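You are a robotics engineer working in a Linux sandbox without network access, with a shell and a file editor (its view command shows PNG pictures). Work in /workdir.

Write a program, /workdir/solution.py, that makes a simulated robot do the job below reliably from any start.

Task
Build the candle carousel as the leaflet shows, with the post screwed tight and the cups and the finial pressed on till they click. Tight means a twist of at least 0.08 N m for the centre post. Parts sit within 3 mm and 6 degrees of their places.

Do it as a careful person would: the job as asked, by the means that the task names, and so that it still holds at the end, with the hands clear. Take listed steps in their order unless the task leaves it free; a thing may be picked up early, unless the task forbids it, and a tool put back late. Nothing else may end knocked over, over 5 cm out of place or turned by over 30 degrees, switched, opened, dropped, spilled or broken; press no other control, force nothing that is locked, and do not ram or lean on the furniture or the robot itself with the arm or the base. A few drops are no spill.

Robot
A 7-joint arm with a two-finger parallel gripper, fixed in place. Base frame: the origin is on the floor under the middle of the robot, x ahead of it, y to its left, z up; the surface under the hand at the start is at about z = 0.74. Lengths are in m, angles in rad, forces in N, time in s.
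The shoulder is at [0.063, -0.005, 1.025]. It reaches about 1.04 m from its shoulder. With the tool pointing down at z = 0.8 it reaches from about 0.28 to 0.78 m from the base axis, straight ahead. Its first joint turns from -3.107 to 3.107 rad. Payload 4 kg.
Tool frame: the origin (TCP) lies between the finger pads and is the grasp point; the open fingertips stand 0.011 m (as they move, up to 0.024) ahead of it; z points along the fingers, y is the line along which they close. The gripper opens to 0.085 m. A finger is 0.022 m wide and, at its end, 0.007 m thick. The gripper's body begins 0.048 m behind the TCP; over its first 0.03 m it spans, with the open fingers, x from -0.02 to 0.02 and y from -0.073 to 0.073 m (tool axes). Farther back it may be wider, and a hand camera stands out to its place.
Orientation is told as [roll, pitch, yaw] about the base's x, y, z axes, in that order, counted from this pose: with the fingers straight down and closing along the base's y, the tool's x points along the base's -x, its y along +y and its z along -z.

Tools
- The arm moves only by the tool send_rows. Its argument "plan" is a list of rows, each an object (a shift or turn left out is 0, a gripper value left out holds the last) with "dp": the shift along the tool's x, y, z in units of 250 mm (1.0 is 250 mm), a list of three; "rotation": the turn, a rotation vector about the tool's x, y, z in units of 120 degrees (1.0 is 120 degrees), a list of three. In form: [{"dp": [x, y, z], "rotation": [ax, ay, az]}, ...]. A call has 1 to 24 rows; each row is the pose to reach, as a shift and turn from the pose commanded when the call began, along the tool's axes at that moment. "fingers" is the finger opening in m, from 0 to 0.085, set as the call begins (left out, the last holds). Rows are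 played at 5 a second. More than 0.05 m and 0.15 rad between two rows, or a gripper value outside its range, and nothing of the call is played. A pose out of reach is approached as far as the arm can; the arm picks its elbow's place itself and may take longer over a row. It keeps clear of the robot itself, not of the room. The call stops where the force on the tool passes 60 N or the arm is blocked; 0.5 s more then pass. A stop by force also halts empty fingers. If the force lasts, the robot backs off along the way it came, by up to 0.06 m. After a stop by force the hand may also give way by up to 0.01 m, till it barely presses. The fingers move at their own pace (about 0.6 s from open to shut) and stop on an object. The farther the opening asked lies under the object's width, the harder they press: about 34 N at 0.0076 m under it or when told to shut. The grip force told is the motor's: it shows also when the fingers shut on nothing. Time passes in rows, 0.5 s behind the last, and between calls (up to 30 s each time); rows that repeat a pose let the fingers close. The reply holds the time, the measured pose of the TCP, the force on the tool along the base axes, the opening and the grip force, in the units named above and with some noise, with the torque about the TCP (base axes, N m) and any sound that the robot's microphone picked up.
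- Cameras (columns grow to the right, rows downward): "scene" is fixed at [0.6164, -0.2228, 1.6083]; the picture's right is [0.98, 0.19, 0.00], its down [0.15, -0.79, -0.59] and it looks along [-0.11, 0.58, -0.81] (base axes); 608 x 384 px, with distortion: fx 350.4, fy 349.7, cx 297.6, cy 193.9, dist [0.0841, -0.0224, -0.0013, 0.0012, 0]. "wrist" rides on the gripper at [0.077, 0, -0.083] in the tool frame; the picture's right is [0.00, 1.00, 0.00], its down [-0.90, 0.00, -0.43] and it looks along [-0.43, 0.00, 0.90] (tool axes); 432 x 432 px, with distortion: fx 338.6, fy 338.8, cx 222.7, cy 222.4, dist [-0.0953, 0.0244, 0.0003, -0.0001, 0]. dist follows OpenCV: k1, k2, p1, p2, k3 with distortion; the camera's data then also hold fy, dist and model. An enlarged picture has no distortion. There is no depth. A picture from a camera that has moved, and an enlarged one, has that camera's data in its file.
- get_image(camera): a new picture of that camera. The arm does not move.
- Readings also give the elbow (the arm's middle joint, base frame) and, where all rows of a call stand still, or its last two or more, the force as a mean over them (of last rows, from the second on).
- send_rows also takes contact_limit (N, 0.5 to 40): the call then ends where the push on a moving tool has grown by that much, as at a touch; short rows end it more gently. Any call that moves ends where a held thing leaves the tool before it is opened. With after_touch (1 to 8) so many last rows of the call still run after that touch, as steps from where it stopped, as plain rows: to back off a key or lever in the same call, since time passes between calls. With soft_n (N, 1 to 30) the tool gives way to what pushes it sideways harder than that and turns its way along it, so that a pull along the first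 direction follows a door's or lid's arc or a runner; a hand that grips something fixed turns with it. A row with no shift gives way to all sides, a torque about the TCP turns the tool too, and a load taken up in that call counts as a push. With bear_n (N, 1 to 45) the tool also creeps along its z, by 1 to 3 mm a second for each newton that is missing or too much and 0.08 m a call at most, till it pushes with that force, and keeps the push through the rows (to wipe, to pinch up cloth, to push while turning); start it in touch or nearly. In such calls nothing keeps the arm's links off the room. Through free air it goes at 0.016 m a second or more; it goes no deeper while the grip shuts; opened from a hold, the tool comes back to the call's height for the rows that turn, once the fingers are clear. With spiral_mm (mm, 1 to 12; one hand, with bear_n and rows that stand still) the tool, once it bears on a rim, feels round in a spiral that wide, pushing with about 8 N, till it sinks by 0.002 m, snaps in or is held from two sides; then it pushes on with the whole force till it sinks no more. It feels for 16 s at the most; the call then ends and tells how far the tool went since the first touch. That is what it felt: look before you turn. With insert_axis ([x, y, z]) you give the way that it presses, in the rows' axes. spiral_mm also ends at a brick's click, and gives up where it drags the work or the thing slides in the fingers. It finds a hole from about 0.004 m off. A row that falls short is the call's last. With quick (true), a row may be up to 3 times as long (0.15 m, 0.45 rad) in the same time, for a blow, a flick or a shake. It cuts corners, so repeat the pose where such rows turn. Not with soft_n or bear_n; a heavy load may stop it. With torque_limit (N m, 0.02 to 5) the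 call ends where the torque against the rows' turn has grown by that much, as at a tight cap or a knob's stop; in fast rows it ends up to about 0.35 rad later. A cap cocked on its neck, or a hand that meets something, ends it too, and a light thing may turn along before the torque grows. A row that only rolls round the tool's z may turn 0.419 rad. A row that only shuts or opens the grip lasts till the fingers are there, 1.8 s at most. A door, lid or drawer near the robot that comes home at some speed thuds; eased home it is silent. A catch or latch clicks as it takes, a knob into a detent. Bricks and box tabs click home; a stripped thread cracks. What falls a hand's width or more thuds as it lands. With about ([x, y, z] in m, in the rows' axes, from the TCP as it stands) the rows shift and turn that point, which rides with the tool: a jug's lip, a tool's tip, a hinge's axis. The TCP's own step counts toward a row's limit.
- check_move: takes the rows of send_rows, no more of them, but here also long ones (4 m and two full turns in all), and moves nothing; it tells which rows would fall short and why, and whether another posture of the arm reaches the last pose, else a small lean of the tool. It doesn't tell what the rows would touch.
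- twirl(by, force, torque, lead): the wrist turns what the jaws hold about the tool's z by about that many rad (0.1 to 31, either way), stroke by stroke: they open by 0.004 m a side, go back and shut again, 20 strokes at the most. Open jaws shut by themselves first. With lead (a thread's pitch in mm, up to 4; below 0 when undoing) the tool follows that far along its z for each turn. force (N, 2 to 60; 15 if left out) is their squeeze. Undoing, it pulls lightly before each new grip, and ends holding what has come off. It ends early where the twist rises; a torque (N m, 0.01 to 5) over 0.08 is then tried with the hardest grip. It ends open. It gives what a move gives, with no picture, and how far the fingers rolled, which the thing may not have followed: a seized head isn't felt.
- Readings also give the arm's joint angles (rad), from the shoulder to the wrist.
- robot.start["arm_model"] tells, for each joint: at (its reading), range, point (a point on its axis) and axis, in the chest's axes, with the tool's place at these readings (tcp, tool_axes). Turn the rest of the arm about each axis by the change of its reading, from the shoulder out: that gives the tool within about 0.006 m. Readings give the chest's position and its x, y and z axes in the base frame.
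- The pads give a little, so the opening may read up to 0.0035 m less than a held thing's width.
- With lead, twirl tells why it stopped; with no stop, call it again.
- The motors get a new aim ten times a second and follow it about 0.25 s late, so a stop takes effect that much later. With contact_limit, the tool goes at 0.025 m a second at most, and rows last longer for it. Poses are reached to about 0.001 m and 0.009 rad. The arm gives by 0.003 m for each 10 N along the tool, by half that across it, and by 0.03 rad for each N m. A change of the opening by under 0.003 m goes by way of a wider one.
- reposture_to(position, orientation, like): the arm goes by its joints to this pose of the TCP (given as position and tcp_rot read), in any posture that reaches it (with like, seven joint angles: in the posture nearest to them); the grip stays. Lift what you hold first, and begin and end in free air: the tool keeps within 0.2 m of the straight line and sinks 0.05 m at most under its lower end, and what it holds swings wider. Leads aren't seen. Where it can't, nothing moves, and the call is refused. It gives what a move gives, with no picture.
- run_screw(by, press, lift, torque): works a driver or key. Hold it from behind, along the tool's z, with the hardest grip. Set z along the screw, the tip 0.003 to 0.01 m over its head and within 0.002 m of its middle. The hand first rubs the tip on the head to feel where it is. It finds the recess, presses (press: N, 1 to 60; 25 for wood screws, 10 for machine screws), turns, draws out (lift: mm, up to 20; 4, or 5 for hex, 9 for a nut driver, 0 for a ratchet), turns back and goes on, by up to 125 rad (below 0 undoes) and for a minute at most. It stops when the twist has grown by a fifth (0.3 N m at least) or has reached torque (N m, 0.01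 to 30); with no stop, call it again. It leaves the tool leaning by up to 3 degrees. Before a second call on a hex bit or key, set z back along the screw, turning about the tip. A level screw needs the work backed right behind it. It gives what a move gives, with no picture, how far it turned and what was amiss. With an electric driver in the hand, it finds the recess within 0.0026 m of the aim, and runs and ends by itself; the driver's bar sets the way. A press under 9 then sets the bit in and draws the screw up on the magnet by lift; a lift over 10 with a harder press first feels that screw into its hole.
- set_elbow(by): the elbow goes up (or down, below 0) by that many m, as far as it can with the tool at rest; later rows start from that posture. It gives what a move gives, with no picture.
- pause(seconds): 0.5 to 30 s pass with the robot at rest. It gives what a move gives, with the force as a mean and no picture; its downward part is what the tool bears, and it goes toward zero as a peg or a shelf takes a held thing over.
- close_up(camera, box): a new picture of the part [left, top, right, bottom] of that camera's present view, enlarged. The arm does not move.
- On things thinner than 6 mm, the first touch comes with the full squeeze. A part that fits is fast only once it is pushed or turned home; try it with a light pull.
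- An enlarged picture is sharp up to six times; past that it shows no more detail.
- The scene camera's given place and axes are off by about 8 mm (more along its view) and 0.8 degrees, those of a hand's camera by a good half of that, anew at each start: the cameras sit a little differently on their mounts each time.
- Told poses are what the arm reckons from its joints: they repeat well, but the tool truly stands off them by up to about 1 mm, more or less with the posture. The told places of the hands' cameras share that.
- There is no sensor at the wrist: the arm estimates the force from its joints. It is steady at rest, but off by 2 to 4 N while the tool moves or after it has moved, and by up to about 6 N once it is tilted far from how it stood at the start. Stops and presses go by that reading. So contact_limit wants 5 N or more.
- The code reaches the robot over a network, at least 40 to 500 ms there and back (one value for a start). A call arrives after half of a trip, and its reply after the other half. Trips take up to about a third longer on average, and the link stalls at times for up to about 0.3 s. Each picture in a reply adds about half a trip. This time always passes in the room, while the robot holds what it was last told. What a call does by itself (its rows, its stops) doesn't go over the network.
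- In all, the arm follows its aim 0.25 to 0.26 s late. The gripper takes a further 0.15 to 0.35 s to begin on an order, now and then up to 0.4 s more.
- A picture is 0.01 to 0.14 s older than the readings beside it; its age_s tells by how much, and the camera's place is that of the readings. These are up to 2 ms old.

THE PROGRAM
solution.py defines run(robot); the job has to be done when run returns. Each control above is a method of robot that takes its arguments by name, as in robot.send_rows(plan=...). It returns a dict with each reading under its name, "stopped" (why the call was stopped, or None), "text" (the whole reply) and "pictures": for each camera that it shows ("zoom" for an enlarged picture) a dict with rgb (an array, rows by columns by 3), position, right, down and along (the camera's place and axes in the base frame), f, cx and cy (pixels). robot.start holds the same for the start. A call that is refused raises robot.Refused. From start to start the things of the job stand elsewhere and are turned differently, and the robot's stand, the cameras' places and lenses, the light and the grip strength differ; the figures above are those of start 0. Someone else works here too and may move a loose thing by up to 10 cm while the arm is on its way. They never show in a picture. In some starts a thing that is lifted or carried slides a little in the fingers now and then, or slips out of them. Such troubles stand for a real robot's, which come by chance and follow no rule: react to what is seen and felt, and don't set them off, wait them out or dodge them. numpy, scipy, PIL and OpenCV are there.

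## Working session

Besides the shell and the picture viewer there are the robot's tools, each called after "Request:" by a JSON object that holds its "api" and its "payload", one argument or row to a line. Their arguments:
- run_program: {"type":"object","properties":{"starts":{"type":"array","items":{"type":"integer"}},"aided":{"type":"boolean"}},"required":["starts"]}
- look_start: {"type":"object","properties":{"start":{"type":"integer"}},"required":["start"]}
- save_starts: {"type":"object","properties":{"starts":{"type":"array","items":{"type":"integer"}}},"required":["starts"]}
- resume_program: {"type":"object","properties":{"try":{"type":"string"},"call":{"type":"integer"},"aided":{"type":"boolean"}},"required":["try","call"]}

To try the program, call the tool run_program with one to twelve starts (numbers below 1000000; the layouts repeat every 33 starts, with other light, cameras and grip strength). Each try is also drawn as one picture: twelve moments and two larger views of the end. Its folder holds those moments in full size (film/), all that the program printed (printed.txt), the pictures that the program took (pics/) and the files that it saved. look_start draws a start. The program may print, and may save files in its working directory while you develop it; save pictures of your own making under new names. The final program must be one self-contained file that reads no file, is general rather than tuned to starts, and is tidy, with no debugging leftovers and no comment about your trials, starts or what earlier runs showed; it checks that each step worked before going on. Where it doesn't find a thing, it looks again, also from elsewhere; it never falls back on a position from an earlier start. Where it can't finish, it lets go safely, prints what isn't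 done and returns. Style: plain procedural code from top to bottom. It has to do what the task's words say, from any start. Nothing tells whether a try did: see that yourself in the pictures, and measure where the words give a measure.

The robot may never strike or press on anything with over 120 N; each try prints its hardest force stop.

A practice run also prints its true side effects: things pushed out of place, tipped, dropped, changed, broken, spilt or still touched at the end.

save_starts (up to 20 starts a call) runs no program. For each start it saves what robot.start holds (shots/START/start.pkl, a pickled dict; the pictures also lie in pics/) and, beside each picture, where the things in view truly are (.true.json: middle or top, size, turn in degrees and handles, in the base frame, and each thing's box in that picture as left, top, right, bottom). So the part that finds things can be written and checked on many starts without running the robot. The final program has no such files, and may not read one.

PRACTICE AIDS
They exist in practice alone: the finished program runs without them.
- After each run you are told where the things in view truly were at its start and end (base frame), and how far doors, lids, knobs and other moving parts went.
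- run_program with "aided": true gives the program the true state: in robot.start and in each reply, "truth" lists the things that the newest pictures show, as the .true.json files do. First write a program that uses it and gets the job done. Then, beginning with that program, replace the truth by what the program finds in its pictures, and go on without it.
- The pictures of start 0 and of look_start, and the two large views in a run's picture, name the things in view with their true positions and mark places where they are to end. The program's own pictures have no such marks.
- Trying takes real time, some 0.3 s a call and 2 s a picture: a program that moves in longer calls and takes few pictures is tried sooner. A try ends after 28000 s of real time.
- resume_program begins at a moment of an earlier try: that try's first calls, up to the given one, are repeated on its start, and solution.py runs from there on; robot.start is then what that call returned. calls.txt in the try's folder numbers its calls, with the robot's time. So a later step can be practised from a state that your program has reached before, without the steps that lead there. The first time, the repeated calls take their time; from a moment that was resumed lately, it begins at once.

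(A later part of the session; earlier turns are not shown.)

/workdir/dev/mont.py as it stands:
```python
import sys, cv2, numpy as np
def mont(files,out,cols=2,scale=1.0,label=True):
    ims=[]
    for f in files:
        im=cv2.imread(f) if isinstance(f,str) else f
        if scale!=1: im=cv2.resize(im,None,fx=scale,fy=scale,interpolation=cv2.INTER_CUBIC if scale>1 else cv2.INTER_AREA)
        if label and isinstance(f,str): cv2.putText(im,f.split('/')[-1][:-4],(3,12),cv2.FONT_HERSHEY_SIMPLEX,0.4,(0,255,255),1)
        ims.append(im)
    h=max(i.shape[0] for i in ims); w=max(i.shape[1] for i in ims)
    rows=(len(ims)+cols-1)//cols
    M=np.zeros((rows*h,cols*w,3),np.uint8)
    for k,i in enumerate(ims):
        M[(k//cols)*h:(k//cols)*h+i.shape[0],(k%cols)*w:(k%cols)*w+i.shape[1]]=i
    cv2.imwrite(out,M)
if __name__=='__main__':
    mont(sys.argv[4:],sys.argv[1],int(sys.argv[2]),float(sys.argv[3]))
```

```bash
cd /workdir && sed -n 125,232p dev/src/2_vision.py
```

```text
            outward = unit(points * (1, 1, 0))
            sight = np.c_[((eye - points) * outward).sum(1), eye[2] - points[:, 2]]
            faces = normals[max(i - 1, 0):i + 1]
            facing = (sight @ faces.T > 0).sum(1)
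            keep = facing >= 1 if faces[0] @ faces[-1] < 0.85 else facing == 1
            edges.append(np.c_[points, np.cross(UP, outward)][keep])
    for (radius, height), (widening, rise) in zip(profile, sides):
        offset = radius + widening / rise * (eye[2] - height) if rise > 0 else np.inf
        if abs(offset) < distance:
            for side in (1, -1):
                outward = level(toward + side * np.arccos(offset / distance))
                start, along = radius * outward + height * UP, widening * outward + rise * UP
                points = line(start, start + along, step * np.linalg.norm(eye - start) / distance)
                edges.append(np.c_[points, np.tile(unit(along), (len(points), 1))])
    return np.vstack(edges)


def hidden_by(shape, points, eye):
    """Which points the shape hides from the eye, all in the shape's frame."""
    rays = unit(eye - points)
    hidden = np.zeros(len(points), bool)
    steps = np.r_[np.geomspace(0.0004, 0.02, 20), np.arange(0.023, 0.2, 0.004)]
    for profile, offset in solids(shape):
        along = (points - offset)[:, None] + rays[:, None] * steps[:, None]
        radius, height = np.hypot(along[..., 0], along[..., 1]), along[..., 2]
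        inside = np.zeros(radius.shape, bool)
        for (r0, h0), (r1, h1) in zip(profile, profile[1:]):
            if h0 != h1:
                wall = r0 + (r1 - r0) * (height - h0) / (h1 - h0) - 1e-5 * np.sign(h1 - h0)
                inside ^= ((h0 > height) != (h1 > height)) & (radius < wall)
        hidden |= inside.any(1)
    for plate in plates(shape):
        normal = unit(np.cross(plate[1] - plate[0], plate[3] - plate[0]))
        reach = (plate[0] - points) @ normal / (rays @ normal + 1e-12)
        hit = points + rays * reach[:, None]
        sides = [np.cross(b - a, hit - a) @ normal > 0 for a, b in zip(plate, np.roll(plate, -1, 0))]
        hidden |= (reach > 0.003) & np.all(sides, 0)
    return hidden


def hidden_by_hand(view, points):
    p, R = view['tool']
    local, eye = (points - p) @ R, (view['p'] - p) @ R
    hidden = np.zeros(len(points), bool)
    for box in hand_boxes(view['opening'])[:4] + [(-0.001, 0.0003, -0.001), (0.001, 0.001, 0.001)]:
        for side in (1, -1):
            cuts = (box[:, None] * (1, side, 1) - local) / (eye - local + 1e-12)
            hidden |= np.maximum(cuts.min(0).max(1), 0) < np.minimum(cuts.max(0).min(1), 1)
    return hidden


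def visible_edges(thing, view, others):
    """Edge points and tangents of a thing that the view should show, in the thing's frame."""
    shape, p, R = visible_shape(thing), thing['p'], thing['R']
    eye, step = (view['p'] - p) @ R, 5 * pixel_size(view, middle_of(thing))
    edges = [turned_edges(profile, eye - offset, step) + np.r_[offset, 0, 0, 0] for profile, offset in solids(shape)]
    for plate in plates(shape):
        for a, b in zip(plate, plate[1:]):
            points = line(a, b, 2 * step)
            edges.append(np.c_[points, np.tile(unit(b - a), (len(points), 1))])
    edges = np.vstack(edges)
    points = edges[:, :3] @ R.T + p
    pixels = project(view, points)
    keep = ((pixels > 4) & (pixels < np.array(view['rgb'].shape[1::-1]) - 5)).all(1)
    keep &= ~hidden_by(shape, edges[:, :3], eye) & ~hidden_by_hand(view, points)
    for other in others:
        keep &= ~hidden_by(other['kind'], (points - other['p']) @ other['R'], (view['p'] - other['p']) @ other['R'])
    return edges[keep, :3], edges[keep, 3:]


def nearest_edges(image, pixels, normals, reach):
    """Distance along each normal to the likeliest edge in the image, and a weight for it."""
    steps = np.arange(-reach - 2, reach + 2.1, 0.5)
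    cuts = 0
    for aside in (-1.5, -0.5, 0.5, 1.5):
        at = (pixels + aside * normals[:, ::-1] * (1, -1))[:, None] + steps[:, None] * normals[:, None]
        cuts = cuts + cv2.remap(image, at.astype(np.float32), None, cv2.INTER_LINEAR, borderMode=cv2.BORDER_REPLICATE)
    slope = np.linalg.norm(np.atleast_3d(gaussian_filter1d(cuts / 2, 1.4, axis=1, order=1)), axis=2)
    peak = (slope > np.roll(slope, 1, 1)) & (slope >= np.roll(slope, -1, 1)) & (np.abs(steps) <= reach)
    merit = peak * slope / (slope + 8) * np.exp(-(steps / reach) ** 2)
    rows, best = np.arange(len(pixels)), np.clip(merit.argmax(1), 1, len(steps) - 2)
    before, top, after = slope[rows, best - 1], slope[rows, best], slope[rows, best + 1]
    found = (merit[rows, best] > 0) & (top > 2.5)
    distance = steps[best] + 0.25 * (before - after) / np.minimum(before - 2 * top + after, -1e-6)
    return distance * found, found * top / (top + 6)


def refine(thing, views, freedom, axes=np.eye(3), pivot=0.0, reach=0.003, others=()):
    """Fits a thing's outline to the edges in the views.

    freedom: how far it may be off along and about the given axes, at the pivot's height on its axis.
    The result has 'match', the share of its outline that lies on edges, and 'spread', its covariance.
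    """
    fit = dict(thing, match=0.0, spread=np.eye(6))
    anchor = point_on(thing, pivot)
    whiten = np.kron(np.eye(2), axes.T) / np.array(freedom)[:, None]
    for share in (1, 1, 0.7, 0.5, 0.3, 0.15, 0, 0):
        centre = point_on(fit, pivot)
        rows = [whiten]
        wanted = [-whiten @ np.r_[centre - anchor, turn_vector(fit['R'] @ thing['R'].T)]]
        on_edge = []
        for view in views:
            points, tangents = visible_edges(fit, view, others)
            if len(points) < 6:
                continue
            points, tangents = points @ fit['R'].T + fit['p'], tangents @ fit['R'].T
            pixels = project(view, points)
            normals = unit(project(view, points + 1e-5 * tangents) - pixels)[:, ::-1] * (-1, 1)
```

```bash
cd /workdir && sed -n 1,400p dev/src/5_build.py
```

```text
# ---------------------------------------------------------------- picking up

def seat_of(kind, slot):
    """A part as it is to sit on what has been built so far."""
    foot = built('foot')[0]
    p, R = foot['p'], turn(UP * (yaw_of(foot['R']) + THIRD / 2))
    if kind == 'cup':
        p = p + foot['R'] @ level(slot * THIRD) * PEG_CIRCLE
    elif kind == 'tealight':
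        p = built('cup')[slot]['p']
    elif kind in ('finial', 'drop'):
        fan = built('fan')[0]
        p = fan['p'] + fan['R'] @ (0.042 * UP if kind == 'finial' else RING_CIRCLE * level(slot * THIRD) + 0.01 * UP)
    return dict(new_thing(kind, (p[0], p[1], foot['p'][2] + PARTS[kind]['seat']), R), slot=slot)


def rating(p, R, opening, points, back=0.06 * UP, spare=0.0):
    """How good a pose is to come to from a place farther back: room for the hand, and a wrist far from its stops."""
    roll = max(abs(wrist_roll(at, R, spare)) for at in (p, p + back))
    if roll > 2.6 - 8 * spare or p[2] + hand_corners(R, opening)[2:, ..., 2].min() < TABLE + 0.012:
        return -1.0
    places = [*np.linspace(p, p + back, 2 + int(np.linalg.norm(back) / 0.035))]
    places += [p + back + height * UP for height in (0.025, 0.05)]
    room = min(clearance(at, R, opening, points) for at in places)
    change = abs(wrap(heading_of(R) - heading_of(world['R'])))
    return min(room, 0.016) - 0.1 * (room < 0.0005) - 0.0005 * roll - 0.0007 * change


def best_placing(held, slot, spare=0.0):
    """The best tool pose that has a held part on its seat, as (rating, p, R)."""
    seat, part = seat_of(held['kind'], slot), PARTS[held['kind']]
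    points = obstacles()
    distance = apart(points.T, seat['p'])
    points = points[(distance > part['width'] / 2 + 0.005) & (distance < 0.45)]
    count = 3 if held['kind'] == 'fan' else 24
    poses = [turn(UP * k * 2 * np.pi / count) @ seat['R'] @ held['R'].T for k in range(count)]
    poses = [(seat['p'] - R @ held['p'], R) for R in poses]
    return max(((rating(p, R, part['gape'], points, (part['travel'] + 0.02) * UP, spare), p, R) for p, R in poses),
               key=lambda choice: choice[0])


def surroundings(thing):
    """Points on what the hand has to keep clear of at a loose part."""
    points = [obstacles(thing)]
    if floor_of(thing) < TABLE + 0.004:
        unknown = np.vstack([clutter(0), thing.get('beside', np.zeros((0, 3)))])
        points += [unknown + 0.012 * UP, unknown + 0.034 * UP]
    points = np.vstack(points)
    distance = apart(points.T, thing['p'])
    own = 0 if fallen(thing) else PARTS[thing['kind']]['width'] / 2 + 0.006
    return points[(distance > own) & (distance < 0.4) & (points[:, 2] > floor_of(thing) + 0.003)]


def new_grip(p, R, back, width, gape, merit, direct=True):
    """A way to take a part: back is the way off with it, and direct tells that it can be built in so."""
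    return dict(p=p, R=R, back=back, width=width, gape=gape, merit=merit, direct=direct)


def way_up(thing):
    """The direction from which the hand comes onto a standing part."""
    return thing['R'][:, 2] if slant_of(thing['R']) > 0.1 else UP


def grip_pose(thing, heading, tilt, part=None):
    """The tool pose that takes a standing part, its axis running across the pads from their low corner."""
    part, R = part or PARTS[thing['kind']], shortest_turn(UP, way_up(thing)) @ hand_axes(heading, tilt)
    aside = np.clip(-0.015 * tilt, -0.006, 0.006)
    height = part['tips'] + (0.011 - abs(aside)) * abs(np.sin(tilt))
    return point_on(thing, height) - R @ (aside, 0, fingertip(part['width'])), R


def standing_grips(thing, slot, points):
    """Grips on a standing part from which it can be built in; the hand is tilted only if it has to be."""
    part, best = PARTS[thing['kind']], -1.0
    for tilt in (0, 0.15, 0.3, 0.45, 0.6, -0.2, 0.75):
        penalty = abs(tilt) * (0.04 if thing['kind'] == 'post' else 0.012)
        if best > 0.012 - penalty:
            continue
        poses = [grip_pose(thing, heading_of(world['R']) + k * np.pi / 12, tilt) for k in range(24)]
        choices = [(rating(p, R, part['gape'], points), p, R) for p, R in poses]
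        for merit, p, R in sorted(choices, key=lambda choice: -choice[0])[:8 if thing['kind'] == 'fan' else 1]:
            merit = min(merit, best_placing(in_hand(thing, p, R), slot, 0.013)[0]) - penalty
            best = max(best, merit)
            yield new_grip(p, R, 0.04 * way_up(thing), part['width'], part['gape'], merit)


def low_place(thing, R, height, width):
    """The TCP that has a point of a lying part's axis best on the pads, and how firm that is.

    The fingertips keep off what the part lies on and, as far as they can, off its lower end.
    """
    aside, depth = np.mgrid[-0.007:0.0071:0.001, 0.002:0.012:0.0005].reshape(2, -1)
    places = point_on(thing, height) - np.c_[aside, 0 * aside, fingertip(width) - depth] @ R.T
    tips = places[:, None] + hand_corners(R, width)[0].reshape(-1, 3)
    over_floor = tips[..., 2].min(1) - max(floor_of(thing), TABLE) - 0.0012
    over_end = ((tips - thing['p']) @ thing['R'][:, 2]).min(1) - (0.048 if thing['kind'] == 'drop' else 0.001)
    firmness = np.minimum(np.minimum(depth, 0.011 - np.abs(aside)), 0.006) + 10 * np.minimum(over_floor, 0)
    best = np.argmax(firmness + (0.2 if thing['kind'] == 'drop' else 1) * np.minimum(over_end, 0))
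    return places[best], firmness[best]


def pinch_on(thing, p, R):
    """The height on a part's axis at which a tool pose has the pads."""
    return (p + 0.016 * R[:, 2] - thing['p']) @ thing['R'][:, 2]


def cant_of(held):
    """The hand's tilt at which a part in it stands upright."""
    return np.arctan2(held['R'][0, 2], -held['R'][2, 2])


def resting_tilts(held, spare=0.0):
    """The hand's tilts at which the part in it would rest on the table, as (its quarter turns from upright, tilt)."""
    kind, lying = held['kind'], PARTS[held['kind']]['lying']
    if abs(held['R'][1, 2]) > 0.5:
        return [(1, 0.0)]
    slants = [(0, 0)] * (kind != 'drop') + [(1, lying), (1, -lying)] + [(2, np.pi)] * (kind in ('cup', 'tealight'))
    tilts = [(turns, wrap(cant_of(held) + slant)) for turns, slant in slants]
    return [(turns, tilt) for turns, tilt in tilts if -0.86 + spare < tilt < 1.1 - spare]


def way_off(p, R, gape, points):
    """The best way off with a part, as (rating, way): straight up, or else sideways out from under the fan."""
    tall, ahead = points[points[:, 2] > TABLE + 0.06], 0.13 * level(heading_of(R))
    if rating(p, R, gape, tall, 0.1 * UP) > 0:
        return rating(p, R, gape, points, 0.04 * UP), 0.04 * UP
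    ways = [way for way in (-0.11 * R[:, 2], 0.03 * UP - ahead, 0.03 * UP + ahead) if rating(p, R, gape, tall, way) > 0]
    return max(((rating(p, R, gape, points, way) - 0.008, way) for way in ways), key=lambda choice: choice[0],
               default=(-1.0, UP))


def hands_across(thing, angle):
    """Tool axes within reach that close at about an angle to a part's axis, each with how far off that is."""
    axis, far = thing['R'][:, 2], middle_of(thing) + 0.03 * level(bearing(thing['p'])) + 0.06 * UP
    for heading in np.arctan2(axis[1], axis[0]) + np.arange(12) * np.pi / 6:
        for tilt in np.linspace(-0.7, 1, 11):
            if abs(angle_between(axis, level(heading + np.pi / 2)) - angle) < 0.35:
                R = leaned(far, hand_axes(heading, tilt), far)[1]
                yield R, abs(angle_between(axis, R[:, 1]) - angle)


def fallen_grips(thing, slot, points):
    """Grips on a part that has fallen: best such as get it upright, else such as turn or move it."""
    kind, part = thing['kind'], PARTS[thing['kind']]
    holds = [(np.pi / 2, height, width) for height, width in part['holds']]
    if part['height'] < 0.07 and abs(thing['R'][2, 2]) < 0.2:
        holds.append((0, part['height'] / 2, part['height']))
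    for number, (angle, height, width) in enumerate(holds):
        for R, skew in hands_across(thing, angle):
            p, firmness = low_place(thing, R, height, width)
            gape = width + 0.007 + 0.02 * skew
            merit, back = way_off(p, R, gape, points)
            if merit < -0.5:
                continue
            merit = min(merit, 0.008) + 2 * firmness - 0.003 * number - 0.15 * skew - 0.03 * abs(R[2, 1])
            held = in_hand(thing, p, R)
            direct = (number == 0 and skew < 0.05 and abs(cant_of(held)) < (1.3 if kind == 'drop' else 0.3)
                      and best_placing(held, slot, 0.013)[0] > 0)
            turns, tilt = (0, cant_of(held)) if direct else min(resting_tilts(held, 0.1), default=(4, 0))
            merit -= 0.02 * max(turns, number > 0) + 0.004 * abs(tilt) + 0.09 * (kind == 'drop' and angle == 0)
            yield new_grip(p, R, back, width, gape, merit, direct)


def best_grip(thing, slot):
    points = surroundings(thing)
    under_fan = any(apart(thing['p'], fan['p']) < 0.11 and thing['p'][2] < TABLE + 0.06 for fan in built('fan'))
    grips = (fallen_grips if fallen(thing) or under_fan else standing_grips)(thing, slot, points)
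    return max(grips, key=lambda grip: grip['merit'], default=dict(merit=-1.0))


def come_over(thing, slot, close):
    """Brings the open hand well over a part or close over it, set for the best grip, and gives that grip."""
    grip = best_grip(thing, slot)
    if grip['merit'] < -0.5:
        raise Mishap(f'the {thing["kind"]} is out of reach')
    p, R, way = grip['p'], grip['R'], unit(grip['back'])
    dev_log('  grip', grip['merit'], 'roll', wrist_roll(p, R), 'tilt', np.arcsin(R[2, 0]), grip['width'], grip['direct'], grip['back'])  #D
    over = p + way * ((surface(thing) @ way).max() - ((p + hand_corners(R, grip['gape'])[0]) @ way).min())
    if not close:
        travel(over + grip['back'] + 0.023 * way, R, fingers=grip['gape'])
        return grip
    if not lined_up(over, R) or fallen(thing):
        travel(over + grip['back'], R, fingers=grip['gape'])
    move(*leaned(over + 0.008 * way, R, over + 0.008 * way), contact_limit=12)
    return grip


def remeasure(thing, view, slack, rise=0.00005):
    """A part's fit near where it was, at the same height unless it may rise."""
    sway = 0.02 if floor_of(thing) > TABLE + 0.004 or slant_of(thing['R']) > 0.02 else 0.002
    return refine(thing, [view], [slack, slack, rise, sway, sway, 0.05], pivot=PARTS[thing['kind']]['tips'],
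                  reach=0.0015 + slack / 2, others=all_but(thing))


def still_there(thing, slot):
    """Looks from well above whether a standing part is where it was."""
    come_over(thing, slot, close=False)
    view = look()
    poses = [(thing['p'][2] - TABLE, R) for R in attitudes(thing['kind'], [0])]
    found = [fit for fit in find(thing['kind'], view, all_but(thing), poses) if apart(fit['p'], thing['p']) < 0.02]
    found += [fit for fit in [remeasure(thing, view, 0.003)] if fit['match'] > 0.8]
    dev_show('wide', [view], found[:1], thing)  #D
    if found:
        thing.update(found[0])
        note_cover([view])
    return bool(found)


def reach_round(thing, grip):
    """Measures a part from close by and brings the open fingers round it; tells whether that worked."""
    view = look(middle_of(thing), size_of(thing['kind']) + 0.008)
    fit = remeasure(thing, view, 0.003)
    free = remeasure(fit, view, 0.003, 0.01)
    dev_show('near', [view], [fit], thing)  #D
    dev_log('  free z', (free['p'][2] - fit['p'][2]) * 1e3, thing['kind'])  #D
    if fit['match'] < 0.55 or free['p'][2] - fit['p'][2] > 0.003 or free['match'] > fit['match'] + 0.25:
        return False
    pinch = pinch_on(thing, grip['p'], grip['R'])
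    p, R, way = grip['p'] + point_on(fit, pinch) - point_on(thing, pinch), grip['R'], unit(grip['back'])
    thing.update(fit)
    over = way * ((world['p'] - p) @ way - 0.004)
    move(p + over, R)
    centre_over(p + over)
    shift(way * ((p - world['aim'][0]) @ way), 0.005, contact_limit=9)
    arrived = (world['p'] - p) @ way < 0.0025
    if not arrived and 'beside' in thing:
        dev_log('PRINT bump', (world['p'] - p) @ way)  #D
        rake(thing)
    return arrived


def rake(thing):
    """Draws a part away from what it lies against, with the finger that has come down on that."""
    points, across = surroundings(thing), unit(world['R'][:, 1] * (1, 1, 0))
    points = points[points[:, 2] < TABLE + 0.06]
    way = max((across, -across), key=lambda way: apart(points.T, middle_of(thing) + 0.02 * way).min(initial=1.0))
    shift(0.003 * UP)
    shift(0.022 * way, 0.003, contact_limit=9)


def close_on(thing, width, gape):
    """Shuts the fingers on a part and measures how it sits in them; tells whether they have it."""
    if not -0.004 < set_fingers(width - 0.006 if thing['kind'] == 'tealight' else 0.0) - width < 0.002:
        set_fingers(gape)
        return False
    view = look(middle_of(thing), size_of(thing['kind']) + 0.006)
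    fit = remeasure(thing, view, 0.001)
    dev_show('gripped', [view], [fit], thing)  #D
    world['loose'] = [other for other in world['loose'] if other is not thing]
    held = in_hand(fit if fit['match'] > 0.5 else thing, world['p'], world['R'])
    world['held'] = dict(new_thing(held['kind'], held['p'], held['R']), width=width, gape=gape, home=thing)
    dev_log('  held', world['held']['p'] * 1e3, world['held']['R'][:, 2])  #D
    return True


def free_spots():
    """The roomiest places on the table at several handy distances, as (place, room round it)."""
    bare = (world['cover'] == 1).astype(np.uint8)
    spots = table_grid()[::3, ::3].reshape(-1, 3)
    room = 0.01 * cv2.distanceTransform(bare, cv2.DIST_L2, 3)[::3, ::3].ravel()
    points = obstacles()
    for radius in (0.56, 0.5, 0.62, 0.43):
        handy = np.abs(apart(spots.T, SHOULDER) - radius) < 0.03
        merits = [min(free, apart(points.T, spot).min(), 0.11) - 0.04 * apart(spot, world['p'])
                  for spot, free in zip(spots[handy], room[handy])]
        yield from ((spots[handy][k], merits[k]) for k in np.argsort(merits)[-2:])


def resting_places(held):
    """Ways to set a held part down, as (rating, p, R): upright if it can be, else laid ready for a new grip."""
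    home = held['home']
    places = [(*place, *attitude) for place in free_spots() for attitude in resting_tilts(held)]
    if slant_of(home['R']) < 0.1:
        places.append((np.r_[home['p'][:2], floor_of(home)], 0.1, 0, cant_of(held)))
    for spot, room, turns, tilt in places:
        points = surroundings(new_thing(held['kind'], spot))
        for R in (hand_axes(k * np.pi / 6, tilt) for k in range(12)):
            part = carried(held, np.zeros(3), R)
            p = spot - np.r_[middle_of(part)[:2], floor_of(part)]
            merit = rating(p, R, held['gape'], points) - 0.04 * turns + 0.2 * (room - 0.1)
            if turns == 1 and merit > -0.5:
                heading = np.arctan2(part['R'][1, 2], part['R'][0, 2])
                merit += max(-0.02, *(rating(spot + 0.012 * UP - 0.018 * axes[:, 2], axes, held['gape'], points,
                                             0.1 * UP, 0.03)
                                      for axes in (hand_axes(heading, -0.7), hand_axes(heading + np.pi, 1.0))))
            yield merit, p, R


def set_down():
    """Sets the held part down gently, and gives it as a loose thing."""
    merit, p, R = max(resting_places(world['held']), key=lambda choice: choice[0], default=(-1, None, None))
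    dev_log('PRINT set down', merit, p, R is not None and np.arcsin(R[2, 0]))  #D
    if merit < -0.5:
        R = world['held']['home']['R'] @ world['held']['R'].T
        p = world['held']['home']['p'] - R @ world['held']['p']
    travel(p + 0.04 * UP, R)
    before = floor_of(held_part()[0])
    measure_held()
    centre_over(p)
    shift((p[2] - world['aim'][0][2] + before - floor_of(held_part()[0])) * UP, 0.003, contact_limit=7)
    part = let_go()
    thing = dict(new_thing(part['kind'], part['p'], part['R']), sure=False)
    world['loose'].append(thing)
    lift(surface(thing)[:, 2].max() + 0.05 - world['p'][2])
    return thing


def take(thing, slot):
    """Grips and lifts a part, looking at it on the way; gives the grip, or None if that did not work."""
    if slant_of(thing['R']) <= 0.1 and not still_there(thing, slot):
        return None
    grip = come_over(thing, slot, close=True)
    taken = reach_round(thing, grip) and close_on(thing, grip['width'], grip['gape'])
    shift(grip['back'], 0.01 if floor_of(thing) > TABLE + 0.004 else 0.02)
    return grip if taken else None


def fetch(kind, slot):
    """Takes a part of the kind; one that has fallen over is set down handily first, if need be."""
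    things = [thing for thing in world['loose'] if thing['kind'] == kind]
    if not things:
        world['empty spots'] = []
        raise Mishap(f'no {kind} is to be seen')
    thing = max(things, key=lambda thing: best_grip(thing, slot)['merit'] if thing['sure'] else 1)
    for _ in range(8):
        if not thing['sure']:
            examine(thing)
        grip = take(thing, slot)
        if grip is None:
            thing['sure'] = False
        elif grip['direct']:
            world['empty spots'] = []
            return
        else:
            measure_held()
            thing = set_down()
    raise Mishap(f'the {kind} cannot be taken')


# ---------------------------------------------------------------- building in

def measure_held():
    """Looks how the part sits in the fingers now, and tells whether it could be made out.

    One picture tells its distance poorly, so a small shift is taken for a slide straight down.
    """
    part = held_part()[0]
    kind, pivot = part['kind'], pinch_on(part, world['p'], world['R'])
    view = look(middle_of(part) - 0.004 * UP, size_of(kind) + 0.014)
    axes, reach = hand_axes(heading_of(world['R']), 0), max(0.002, size_of(kind) / 15)
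    slides = (0, 0.004, 0.008, 0.013, -0.005) + (0.018, 0.023, 0.028, 0.033) * (kind in ('post', 'fan'))
    guesses = [nudged(part, -down * UP, swing * axes[:, 1], pivot)
               for swing in (0, -0.15, 0.15, -0.3, 0.3) for down in slides]
    fit = best_fit(guesses, [view], [0.003, 0.0003, 0.005, 0.01, 0.1, 0.1], axes, pivot, reach)
    dev_show('in hand', [view], [fit], part)  #D
    aside = (point_on(fit, pivot) - point_on(part, pivot)) * (1, 1, 0)
    if np.linalg.norm(aside) < (0.003 if kind == 'post' else 0.002):
        fit = dict(refine(nudged(fit, -aside), [view], [1e-6, 0.0003, 0.005, 0.01, 0.1, 0.1], axes, pivot, 0.002),
                   match=fit['match'])
        dev_show('locked', [view], [fit], part)  #D
    twist = np.linalg.norm(turn_vector(part['R'].T @ fit['R'])) if kind == 'fan' else slant_of(part['R'].T @ fit['R'])
    if fit['match'] > 0.45 and (np.linalg.norm(fit['p'] - part['p']) > 0.001 or twist > 0.035):
        world['held'] = in_hand(fit, world['p'], world['R'])
        dev_slid(fit, part, pivot)  #D
    return fit['match'] > 0.45


def fit_fan(view, fan, sway):
    return refine(fan, [view], [0.0005, 0.0005, 0.0002, sway, sway, 0.2], pivot=0.0205, reach=0.005,
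                  others=built('finial') + built('drop') + held_part())


def set_fan(p, R):
    """Notes the fan's pose, and moves the finial and the hung drops along."""
    built('fan')[0].update(p=p, R=R)
    for thing in built('finial') + built('drop'):
        thing.update(seat_of(thing['kind'], thing['slot']))


def find_fan():
    """Looks from above which way the fan stands on its needle, and in which rings the drops hang."""
    fan = built('fan')[0]
    for view in views_round(fan['p'], 0.12, 0.26):
        brass, teal = colour_evidence('fan', view, held_part()), colour_evidence('drop', view, held_part())
        guesses = [dict(fan, R=turn(UP * yaw)) for yaw in np.radians(np.arange(0, 120, 5))]
        guesses = sorted(guesses, key=lambda guess: -best_overlap(guess, view, brass, 0)[0])[:4]
        fit = max((fit_fan(view, guess, 0.05) for guess in guesses), key=lambda fit: fit['match'])
        dev_show('find fan', [view], [fit], fan)  #D
        if fit['match'] > 0.6:
            scores = []
            for k in range(3):
                set_fan(fit['p'], fit['R'] @ turn(UP * k * THIRD))
                scores.append(sum(best_overlap(drop, view, teal, 8)[0] for drop in built('drop')))
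            set_fan(fit['p'], fit['R'] @ turn(UP * np.argmax(scores) * THIRD))
            return
    raise Mishap('the fan is not to be seen on its needle')


def measure_fan():
    """Looks how the fan has turned and tipped on its needle."""
```

```bash
cd /workdir && sed -n 400,730p dev/src/5_build.py; cat dev/src/6_main.py
```

```text
    """Looks how the fan has turned and tipped on its needle."""
    fan = built('fan')[0]
    view = look(fan['p'], 0.11)
    guesses = [nudged(fan, twist=UP * yaw) for yaw in (0, -0.08, 0.08)]
    fit = max((fit_fan(view, guess, 0.05) for guess in guesses), key=lambda fit: fit['match'])
    dev_show('fan', [view], [fit], fan)  #D
    if fit['match'] > 0.6:
        set_fan(fit['p'], fit['R'])
    else:
        find_fan()


def measure_seat(kind, slot):
    """Looks at the part that the held one is to sit on."""
    if kind in ('finial', 'drop'):
        measure_fan()
        return
    base = built('cup')[slot] if kind == 'tealight' else built('foot')[0]
    view = look(middle_of(base), size_of(base['kind']) + 0.015)
    guesses = [base] + [nudged(base, 0.004 * level(k * np.pi / 3)) for k in range(6) if kind == 'tealight']
    fit = refit_level(guesses, view, all_but(base))
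    dev_show('seat', [view], [fit], base)  #D
    if fit['match'] < 0.45:
        raise Mishap('the carousel is not where it was')
    base.update(p=np.r_[fit['p'][:2], base['p'][2]], R=turn(UP * yaw_of(fit['R'])))


def hover(kind, slot, height):
    """Brings the held part to a height over its first touch with the seat."""
    merit, p, R = best_placing(world['held'], slot)
    dev_log('  placing', merit, 'roll', wrist_roll(p, R), 'tilt', np.arcsin(R[2, 0]))  #D
    if merit < -0.5:
        raise BadGrip(f'the {kind} cannot be built in as it is held')
    p = p + PARTS[kind]['travel'] * UP
    if height > 0.03 or not lined_up(p, R):
        travel(p + 0.04 * UP, R)
    if height < 0.03:
        move(p + height * UP, R, 0.015, contact_limit=12)


def line_up(kind, slot):
    """Brings the held part just over its seat, looking at both on the way down, and gives the seat."""
    for height in (0.04, 0.010):
        hover(kind, slot, height)
        if not measure_held():
            raise BadGrip(f'the {kind} has shifted too far in the fingers')
        measure_seat(kind, slot)
    hover(kind, slot, 0.004)
    seat = seat_of(kind, slot)
    centre_over(seat['p'], world['held']['p'])
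    return seat


def gap_over(seat):
    return held_part()[0]['p'][2] - seat['p'][2]


def lower(seat, beyond, limit, step=0.002):
    """Lowers the held part toward a little beyond its seat, till the force rises by the limit."""
    reading = shift(-(gap_over(seat) + beyond) * UP, step, contact_limit=limit)
    dev_log('  lowered: gap', gap_over(seat) * 1e3, 'off', (held_part()[0]['p'] - seat['p'])[:2] * 1e3, 'F', reading['ft_force'])  #D
    return reading


def feel_in(force):
    """Lets the arm feel round for the hole."""
    down = (-UP @ world['aim'][1]).tolist()
    return play([world['aim']] * 2, bear_n=force, spiral_mm=3, insert_axis=down)


def let_go():
    """Opens the fingers round the held part, and gives the part as it stood."""
    part = held_part()[0]
    world['held'] = None
    set_fingers(part['gape'])
    return part


def press_on(seat, search):
    """Presses a cup or the finial on till it clicks."""
    lower(seat, 0.006, 15, 0.001)
    if search and not world['fast'] and gap_over(seat) > 0.005:
        shift(0.010 * UP)
        feel_in(16)
    if seat['kind'] == 'finial' and not world['fast'] and gap_over(seat) < 0.005:
        lower(seat, 0.005, 10, 0.001)
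    return world['fast'] or seat['kind'] == 'cup' and gap_over(seat) < 0.005


def press_home(seat):
    """Presses on a cup's floor with the shut fingertips, which also sets it level."""
    R = world['aim'][1]
    tips = np.array([np.clip(-0.03 * R[2, 0], -0.005, 0.005), 0, fingertip(0.0)])
    p = seat['p'] + 0.016 * UP - R @ tips
    set_fingers(0.0)
    move(p + 0.012 * UP, R, 0.015)
    shift(-0.03 * UP, 0.0015, contact_limit=22)
    if not world['fast']:
        shift(-0.01 * UP, 0.001, contact_limit=12)
    dev_log('  thumb', (world['p'] - p) * 1e3, world['reading']['ft_force'], world['fast'])  #D
    lift(0.06, fingers=0.025)
    set_fingers(PARTS['cup']['gape'])
    if not world['fast']:
        raise Mishap('the cup does not click')


def set_in(seat, search):
    """Lowers a tealight into its cup, or the fan onto the needle."""
    lower(seat, 0.001, 6)
    if 0.002 < gap_over(seat) < PARTS[seat['kind']]['travel'] - 0.003:
        lower(seat, 0.001, 8)
    elif search and gap_over(seat) > 0.002:
        feel_in(9)
    return gap_over(seat) < 0.003


def hang_in(seat, _search):
    """Lowers a drop into its ring, and steers the ring to midway between two tealights."""
    for depth in (0.0, 0.022):
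        if depth and shift(-depth * UP, 0.003, contact_limit=6)['stopped']:
            return False
        view = look(seat['p'] + 0.045 * UP, 0.04)
        fit = fit_fan(view, built('fan')[0], 0.02)
        dev_show('ring', [view], [fit], built('fan')[0])  #D
        if fit['match'] < 0.45:
            return False
        set_fan(fit['p'], fit['R'])
        seat = seat_of('drop', seat['slot'])
        dev_log('  ring off', (held_part()[0]['p'] - seat['p'])[:2] * 1e3)  #D
        if apart(held_part()[0]['p'], seat['p']) > 0.003:
            return False
        centre_over(seat['p'], world['held']['p'])
    steer_fan()
    tips = world['p'][2] + hand_corners(world['R'], PARTS['drop']['gape'])[0, ..., 2].min()
    short = np.clip(PARTS['drop']['travel'] - (tips - held_part()[0]['p'][2]), 0, 0.008)
    lower(seat, -short, 6, 0.003)
    return gap_over(seat) < short + 0.003


def steer_fan():
    """Turns the fan, by the drop that is held in one of its rings, to stand as the leaflet shows."""
    wanted = seat_of('fan', 0)
    spoke = (held_part()[0]['p'] - wanted['p']) * (1, 1, 0)
    angle = wrap(yaw_of(wanted['R']) - np.arctan2(spoke[1], spoke[0]), THIRD)
    dev_log('  steer', np.degrees(angle))  #D
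    if abs(angle) > 0.015:
        p, R = world['aim']
        shares = np.linspace(0, 1, 3 + int(abs(angle) / 0.04))[1:]
        play([(p + turn(UP * angle * s) @ spoke - spoke, R) for s in shares], contact_limit=8)
        fan = built('fan')[0]
        set_fan(fan['p'], turn(UP * angle) @ fan['R'])


def screw_in(seat, search):
    """Stands the post on the stud, takes it along the tool's axis if it is not, and screws it down."""
    lower(seat, 0.0, 6)
    if search and gap_over(seat) > 0.007:
        feel_in(9)
    if gap_over(seat) > 0.007:
        return False
    held = world['held']
    if np.hypot(*held['p'][:2]) > 0.0015 or held['R'][2, 2] > -np.cos(0.02):
        regrip_post(let_go(), seat)
    run_down()
    return True


def regrip_post(post, seat):
    """Takes the post, as it stands on the stud, along the tool's axis."""
    heading = heading_of(world['R'])
    move(*grip_pose(seat, heading, 0), contact_limit=9)
    view = look(middle_of(post), 0.08)
    fit = refine(post, [view], [0.0003, 0.0003, 0.001, 0.1, 0.1, 0.01], pivot=0.004, reach=0.008)
    dev_show('standing post', [view], [fit], post)  #D
    p, R = grip_pose(dict(seat, p=np.r_[seat['p'][:2], fit['p'][2]]), heading, 0)
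    move(p, R)
    centre_over(p)
    if not close_on(fit, PARTS['post']['width'], PARTS['post']['gape']):
        raise Mishap('the fingers missed the post')


def run_down():
    """Twirls the held post till it turns no more under a twist that the grip on its thin shank can bear."""
    strength = max(world['reading']['grasp_force'], 15)
    for leverage in (0.003, 0.003, 0.0028, 0.0024, 0.002, 0.002):
        reading = note(world['robot'].twirl(by=31, force=35, torque=leverage * strength, lead=1.0))
        stop = reading['stopped'] or ''
        if 'nothing' in stop:
            break
        if 'torque asked' in stop and reading['fingers rolled'] < 1.5:
            world['fast'] = True
            return
    let_go()
    raise Mishap('the post does not come to the end of its thread')


def resume_post(post, seat):
    """Goes on with a post that has been left on the stud."""
    p, R = grip_pose(seat, bearing(seat['p']), 0)
    travel(p + 0.09 * UP, R, fingers=PARTS['post']['gape'])
    regrip_post(post, seat)
    run_down()
    let_go()
    lift(0.09)
    check_seated(seat)


def collar_strokes(post):
    """Ways for the slanted hand to turn the post by its collar, as (rating, poses)."""
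    points = obstacles()
    heights = points[:, 2] - post['p'][2]
    points = points[np.where(apart(points.T, post['p']) < 0.02, heights > 0.04, heights > 0.002)]
    points = np.vstack([points, clutter(0.035)])
    points = points[apart(points.T, post['p']) < 0.45]
    for tilt in (-0.8, -0.68, 1.05):
        for heading in np.arange(24) * np.pi / 12:
            poses = [grip_pose(post, heading - angle, tilt, COLLAR) for angle in np.linspace(0, 0.45, 10)]
            yield min(rating(*pose, COLLAR['gape'], points, 0.15 * UP, 0.02) for pose in poses[::3]), poses


def pull_tight():
    """Turns the post on by its wide collar till the fingers slip there, at about twice the twist asked for."""
    merit, poses = max(collar_strokes(built('post')[0]), key=lambda stroke: stroke[0])
    dev_log('  collar', merit, 'tilt', np.arcsin(poses[0][1][2, 0]), 'roll', wrist_roll(*poses[0]))  #D
    if merit < 0:
        print('There is no room for the hand at the collar: the post is only as tight as twirling made it.')
        return
    p, R = poses[0]
    travel(p + 0.15 * UP, R, fingers=COLLAR['gape'])
    move(p + 0.04 * UP, R, 0.015)
    centre_over(p)
    for _ in range(2):
        if move(p, R, 0.005, contact_limit=9)['stopped'] and not reached(p, R, 0.004, 0.1):
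            raise Mishap('the fingers do not get round the collar of the post')
        for pinch in (0.004, 0.0071, 0.0102):
            if world['reading']['grasp_force'] < 18:
                set_fingers(COLLAR['width'] - pinch)
        reading = play(poses)
        dev_log('  stroke', reading['width'], reading['grasp_force'], reading['ft_force'], reading['joint angles'])  #D
        turned = reading['grasp_force'] > 12 and reached(*poses[-1], 0.004, 0.05)
        set_fingers(COLLAR['gape'])
        dev_post()  #D
        if not turned:
            raise Mishap('the fingers did not turn the collar of the post')
    lift(0.15)


def seen_on(seat, views, highest=0.003):
    """The part as the first of the views shows it on its seat, or None if none of them does."""
    kind = seat['kind']
    guesses = [nudged(seat, height * UP) for height in (0, -0.002, 0.002, -0.005, 0.005, 0.008)]
    others = [thing for thing in world['built'] if thing is not seat]
    sag = 0.007 if kind == 'drop' else 0.003
    for view in views:
        fit = best_fit(guesses, [view], [0.002, 0.002, 0.002, 0.03, 0.03, 0.1], reach=max(0.002, size_of(kind) / 15),
                       others=others)
        fit['score'] = best_overlap(fit, view, colour_evidence(kind, view, []), 0)[0]
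        dev_show('seated', [view], [fit], seat)  #D
        if (fit['match'] > 0.6 and fit['score'] > 0.15 and apart(middle_of(fit), seat['p']) < 0.003
                and -sag < fit['p'][2] - seat['p'][2] < max(sag, highest)):
            return fit
    return None


def views_of(thing):
    """Pictures of a thing: from here, then from other sides, each taken only when it is asked for."""
    size = size_of(thing['kind'])
    yield look(middle_of(thing), size + 0.012)
    yield from views_round(middle_of(thing), size + 0.012, 0.18 + size)


def check_seated(seat):
    """Looks whether a part sits, and then counts it as built."""
    fit = seen_on(seat, views_of(seat), 0.0015 if seat['kind'] in ('post', 'cup') else 0.0025)
    if not fit or slant_of(fit['R']) > 0.1:
        raise Mishap(f'the {seat["kind"]} does not sit in its place')
    world['built'].append(dict(seat, R=fit['R']) if seat['kind'] == 'fan' else seat)


def build_in(kind, slot):
    """Fetches a part, puts it in its place and checks that it sits."""
    world['fast'] = False
    if not world['held']:
        fetch(kind, slot)
    part = PARTS[kind]
    put_in = {'post': screw_in, 'cup': press_on, 'finial': press_on, 'drop': hang_in}.get(kind, set_in)
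    for attempt in range(4):
        seat = line_up(kind, slot)
        world['fast'] = False
        if put_in(seat, attempt > 0):
            break
        dev_log('PRINT retry', kind)  #D
        shift((part['travel'] + 0.02 - gap_over(seat)) * UP, 0.005)
    else:
        raise BadGrip(f'the {kind} does not go in')
    if kind == 'fan':
        seat['R'] = held_part()[0]['R']
    let_go()
    lift(part['height'] - part['tips'] + 0.03)
    if kind == 'cup':
        press_home(seat)
    check_seated(seat_of(kind, slot) if kind == 'drop' else seat)


def draw_foot_near():
    """Slides the foot a little toward the robot, by a peg, if the post could not be screwed in upright."""
    foot = built('foot')[0]
    excess = apart(foot['p'], SHOULDER) - 0.675
    if excess < 0.01:
        return
    inward = bearing(foot['p']) + np.pi
    points = obstacles(foot)
    ways = [level(inward + angle) * min(excess / np.cos(angle), 0.045) for angle in (0, 0.3, -0.3, 0.6, -0.6)]
    way = max(ways, key=lambda way: min(apart(points.T, foot['p'] + way).min(), 0.105))
    spokes = [foot['R'] @ level(slot * THIRD) for slot in range(3)]
    p = foot['p'] + PEG_CIRCLE * max(spokes, key=lambda spoke: spoke @ way) + (0.017 + fingertip(0.008)) * UP
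    R = hand_axes(bearing(p) + np.pi / 2, 0)
    travel(p + 0.04 * UP, R, fingers=0.03)
    move(p + 0.012 * UP, R)
    if not move(p, R, 0.003, contact_limit=9)['stopped'] and set_fingers(0.0) > 0.004:
        shift(way, 0.004)
        foot['p'] = foot['p'] + way
    set_fingers(0.03)
    shift(0.04 * UP)
    find_carousel()
# ---------------------------------------------------------------- the job

def steps_left():
    return [(kind, slot) for kind in ORDER for slot in range(PARTS[kind]['count'])
            if slot not in [thing['slot'] for thing in built(kind)]]


def search_seats():
    """Looks whether a part has come to rest on an open seat; one that does not sit right counts as loose."""
    steps = steps_left()
    for kind, slot in [step for step in steps if step[0] == steps[0][0]]:
        seat = seat_of(kind, slot)
        fit = seen_on(seat, views_of(seat), 0.01)
        holds = kind in ('tealight', 'fan', 'drop') or world['fast'] and (kind, slot) == steps[0]
        if fit and holds and fit['p'][2] < seat['p'][2] + (0.007 if kind == 'drop' else 0.0025):
            world['built'].append(seat)
        elif fit and kind == 'post':
            resume_post(fit, seat)
        elif fit:
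            world['loose'].append(dict(fit, sure=False))


def take_stock():
    """Lifts the hand clear and finds out where everything stands."""
    if not world['held']:
        set_fingers(float(np.clip(world['reading']['width'], 0.02, WIDE_OPEN)))
    lift(max(TABLE + 0.3 - world['p'][2], 0.03), 0.03)
    raise_elbow()
    right_posture()
    if world['built']:
        find_carousel()
    if built('fan'):
        find_fan()
    if world['held']:
        return
    world['loose'] = []
    if world['built']:
        search_seats()
    survey()
    if not world['built']:
        calibrate()
    if not built('post'):
        draw_foot_near()


def inspect():
    """Looks the finished carousel over; the highest drop is hung anew if the fan stands askew or tipped."""
    find_fan()
    fits = []
    for thing in built('drop') + built('finial') + built('tealight'):
        fits.append(seen_on(thing, views_of(thing)))
        if not fits[-1]:
            world.update(built=[other for other in world['built'] if other is not thing], fast=True)
            raise Mishap(f'a {thing["kind"]} has left its place')
    fan = built('fan')[0]
    askew = wrap(yaw_of(fan['R']) - yaw_of(seat_of('fan', 0)['R']), THIRD)
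    dev_log('FINAL', np.degrees(askew), np.degrees(slant_of(fan['R'])))  #D
    if RING_CIRCLE * np.hypot(askew, slant_of(fan['R'])) > 0.0023:
        drop, fit = min(zip(built('drop'), fits), key=lambda pair: pair[0]['p'] @ fan['R'][:, 2])
        world.update(built=[other for other in world['built'] if other is not drop], loose=[fit])
        build_in('drop', drop['slot'])
        raise Mishap('the fan stood askew or tipped')


def withdraw():
    """Leaves the hand empty and clear of everything."""
    for _ in range(3):
        try:
            if world['held']:
                set_down()
            lift(max(TABLE + 0.33 - world['p'][2], 0.02), 0.03)
            return
        except (Mishap, world['robot'].Refused) as mishap:
            print(f'While withdrawing: {mishap}')


def run(robot):
    world.clear()
    world.update({'robot': robot, 'first pictures': robot.start['pictures'], 'skins': {}, 'lens error': np.zeros(6),
                  'leaflet': None, 'cover': np.zeros(table_grid().shape[:2], int),
                  'built': [], 'loose': [], 'empty spots': [], 'held': None, 'fast': False, 'tight': False})
    world['reading error'] = robot.start['position'] - tool_pose(make_view(robot.start['pictures']['wrist']))[0]
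    note(robot.start)
    work(robot)  #D
def work(robot):  #D
    problem, setbacks = None, []
    while setbacks.count(steps_left()) < TRIES_PER_STEP:
        try:
            if isinstance(problem, BadGrip) and world['held']:
                set_down()
            take_stock()
            for kind, slot in steps_left():
                if built('post') and not world['tight']:
                    pull_tight()
                    world['tight'] = True
                dev_step(kind, slot)  #D
                build_in(kind, slot)
            dev_step('end', 0)  #D
            inspect()
            problem = None
            break
        except (Mishap, robot.Refused, ValueError, LookupError, cv2.error) as mishap:
            isinstance(mishap, Mishap) or dev_log('PRINT NOT A MISHAP', __import__('traceback').format_exc())  #D
            print(f'Trying again: {mishap}')
            problem = mishap
            setbacks.append(steps_left())
            dev_save('mishap', look(), [])  #D
    withdraw()
    if problem:
        left = ', '.join(f'{kind} {slot + 1}' for kind, slot in steps_left()) or 'the last check'
        print(f'Not done: {left}; {problem}.')
    else:
        print('The carousel is built.')
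```

```bash
cd /workdir && cat dev/off.py dev/devlog.py dev/build.py dev/ed.py; ls runs | tail -30
```

```text
import sys,glob,pickle,json,time; sys.path.insert(0,'dev')
from mont import mont
for f in sorted(glob.glob('dev/src/*.py')): exec(compile(''.join('\n' if l.rstrip().endswith('#D') else l for l in open(f)),f,'exec'))
np.set_printoptions(precision=4,suppress=True,linewidth=170)
world.update({'skins':{},'lens error':np.zeros(6),'leaflet':None,'built':[],'loose':[],'held':None,'empty spots':[],'bumps':np.zeros((0,3)),'cover':np.zeros(table_grid().shape[:2],int)})
def load(pat):
    out=[pickle.load(open(f,'rb')) for f in sorted(glob.glob(pat))]
    for d in out:
        if d['rgb'].ndim<3: d['rgb']=cv2.imdecode(d['rgb'],1)
    return out
def V(p):
    if 'state' in p: world.update(p['state'])
    return hand_view(p,p['width'])
def pic(run,n): return load(f'runs/{run:03d}_*/v{n:03d}.pkl')[0]
def draw(view,things,others=()):
    im=view['rgb'][:,:,::-1].astype(np.uint8).copy()
    for t in things:
        X,_=visible_edges(t,view,others)
        for u in project(view,X@t['R'].T+t['p']): cv2.circle(im,tuple(np.round(u*16).astype(int)),6,(0,255,0),-1,cv2.LINE_AA,4)
    return im
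def show(t): return f"{t['kind']} {t['p']} yaw {np.degrees(yaw_of(t['R'])):.1f} slant {np.degrees(slant_of(t['R'])):.1f} score {t.get('score',0):.2f} match {t.get('match',0):.2f}"
def L(r,s,n): return load(f'runs/{r:03d}_start{s}/v{n:03d}.pkl')[0]
def ST(r,s,c):
    import re
    fs={int(re.search(r'state_(\d+)',f).group(1)):f for f in glob.glob(f'runs/{r:03d}_start{s}/state_*')}
    world.update(pickle.load(open(fs[max(k for k in fs if k<=c)],'rb')))
def ev3(ev): return np.dstack([ev*255]*3).astype(np.uint8)
import pickle, time
np.set_printoptions(precision=2, suppress=True, linewidth=200)
DEV = dict(n=0, calls=0)
def dev_log(*a):
    s=' '.join(f'{x:.4f}' if isinstance(x, float) else str(x) for x in a)
    with open('log.txt','a') as f: f.write(f"[{world['reading']['clock']:.0f} c{DEV['calls']}] {s}\n")
def dev_reading(r):
    extra=[l for l in r['text'].split('\n') if not l.startswith(('clock','position','tcp_rot','ft_force','mean force','wrist_torque','width','grasp_force','joint','elbow','chest'))]
    if extra: dev_log('  >>', ' | '.join(extra).replace("the force on the tool changed by as much as was asked; the commanded pose now lies on the row's line, as far along as the tool got",'touch'), 'w', r['width'], 'g', r['grasp_force'], 'q', np.array(r['joint angles']))
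NAMES=dict(foot='carousel foot',fan='carousel fan',post='centre post',cup='brass cup',tealight='tealight',drop='hanging drop',finial='flame finial')
def dev_thing(t):
    s=f"{t['kind']} {np.round(t['p']*1e3,1)} yaw {np.degrees(yaw_of(t['R'])):.1f} slant {np.degrees(slant_of(t['R'])):.1f} sc {t.get('score',0):.2f} m {t.get('match',0):.2f}"
    T=[x for x in DEV.get('truth') or [] if x['name']==NAMES[t['kind']]]
    if T:
        x=min(T,key=lambda x:np.linalg.norm(x['centre']-middle_of(t))); s+=f" |T d {np.round((middle_of(t)-x['centre'])*1e3,1)} yaw {x['yaw']} tilt {x['tilt']}"
    return s
def dev_draw(view,things):
    im=view['rgb'][:,:,::-1].astype(np.uint8).copy()
    for t in things:
        X,_=visible_edges(t,view,[o for o in all_but(None)+held_part() if o['kind']!=t['kind'] or np.linalg.norm(o['p']-t['p'])>0.02])
        for u in project(view,X@t['R'].T+t['p']): cv2.circle(im,tuple(np.round(u*16).astype(int)),8,(0,255,0),-1,cv2.LINE_AA,4)
    return im
def dev_save(tag,view,things):
    cv2.imwrite(f"v{view['n']:03d}_{tag.replace(' ','_')}.jpg",dev_draw(view,things))
def dev_show(tag,views,fits,before=None):
    for v,f in zip(views,fits):
        dev_save(tag,v,[f]); DEV['truth']=v.get('truth')
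        d='' if before is None else f" moved {np.round((f['p']-before['p'])@hand_axes(heading_of(world['R']),0)*1e3,2)} {np.degrees(slant_of(before['R'].T@f['R'])):.1f}deg"
        dev_log(f"  v{v['n']}",tag,dev_thing(f)+d)
def dev_survey(views,low,high):
    dev_log('survey',low,high,'leaflet',world['leaflet'],'missing',missing())
    DEV['truth']=sum([v.get('truth') or [] for v in views],[])
    for t in world['loose']: dev_log('   ',dev_thing(t))
    for v in views: dev_save('survey',v,all_but(None))
def dev_state(): return {k:v for k,v in world.items() if k not in ('robot','skins','reading','first pictures')}
def dev_step(kind,slot):
    dev_log('STEP',kind,slot,'cpu',time.process_time(),'q',np.array(world['reading']['joint angles']))
    pickle.dump(dev_state(),open(f"state_{DEV['calls']}.pkl",'wb'))
_look=look
def look(*a):
    v=_look(*a); v['n']=DEV['n']; DEV['n']+=1; v['truth']=DEV['last'].get('truth')
    d=dict(DEV['last']['pictures']['zoom']); d.update(tp=world['p'],tR=world['R'],width=world['reading']['width'],truth=v['truth'],state={k:x for k,x in dev_state().items() if k!='cover'})
    d['rgb']=cv2.imencode('.png',d['rgb'])[1]
    pickle.dump(d,open(f"v{v['n']:03d}.pkl",'wb')); return v
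class DevRobot:
    def __init__(s,r): s.r=r; s.start=r.start; s.Refused=r.Refused
    def __getattr__(s,k):
        f=getattr(s.r,k)
        def g(**kw):
            DEV['calls']+=1; DEV['last']=f(**kw); return DEV['last']
        return g
_run=run; _print=print
def print(*a): _print(*a); dev_log('PRINT',*a)
def run(robot):
    pickle.dump(robot.start['pictures'],open('first.pkl','wb')); _run(DevRobot(robot))
def dev_truth(tag,kind,p):
    v=look(p,0.035); T=[x for x in v['truth'] or [] if x['name']==NAMES[kind]]; r=world['reading']
    x=min(T,key=lambda x:np.linalg.norm(x['centre']-p)) if T else None
    dev_save(tag,v,[]); dev_log(tag,'z',world['p'][2],'F',r['ft_force'],'rot',r['tcp_rot'],x and (x['centre'],x['tilt'],x['foot_top_z']))
def dev_slid(fit,part,pivot):
    d=(point_on(fit,pivot)-point_on(part,pivot)); A=hand_axes(heading_of(world['R']),0); r=np.degrees(turn_vector(fit['R']@part['R'].T))
    dev_log('  SLID' if np.linalg.norm(d)>0.002 or np.linalg.norm(r)>3 else '  adj',fit['kind'],d@A*1e3,r@A)
def dev_post():
    v=look(built('post')[0]['p']+0.013*UP,0.03)
    dev_log('  POST',[(x['name'][-4:],x['yaw']) for x in v['truth'] or [] if 'post' in x['name'] or 'foot' in x['name']])
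import sys,glob,re
mode=sys.argv[1] if len(sys.argv)>1 else 'dev'
s='\n\n\n'.join(open(f).read().strip('\n') for f in sorted(glob.glob('dev/src/*.py')))+'\n'
if mode=='final': s=''.join(l for l in s.splitlines(True) if not l.rstrip().endswith('#D'))
else: s+='\n\n'+open('dev/devlog.py').read()
for extra in sys.argv[2:]: s+='\n'+open(extra).read()
open('solution.py','w').write(s); compile(s,'solution.py','exec'); print(len(s.splitlines()),'lines')
H='dev/src/1_head.py'; V='dev/src/2_vision.py'; M='dev/src/3_motion.py'; S='dev/src/4_survey.py'; B='dev/src/5_build.py'
def sub(f,a,b):
    s=open(f).read(); assert s.count(a)==1,(f,a,s.count(a)); open(f,'w').write(s.replace(a,b))
def fn(f,name,new):
    import re
    s=open(f).read(); m=re.search(r'^def %s\(.*?(?=^\S|\Z)'%name,s,re.S|re.M); assert m,name
    m=re.compile(r'^def %s\(.*?\n(?=\n\n\S|\s*\Z)'%name,re.S|re.M).search(s)
    rest=s[m.end():] if new else s[m.end():].lstrip('\n')
    open(f,'w').write(s[:m.start()]+new.lstrip('\n')+rest)
Z='dev/src/6_main.py'
033_start84
033_start85
035_start107
035_start114
035_start115
035_start116
035_start117
035_start118
035_start132
035_start133
035_start135
035_start82
035_start83
035_start84
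036_start84
037_start84
038_start114
039_start135
040_start107
040_start116
040_start132
040_start136
040_start138
040_start139
040_start141
040_start142
040_start143
040_start144
040_start145
040_start84
```

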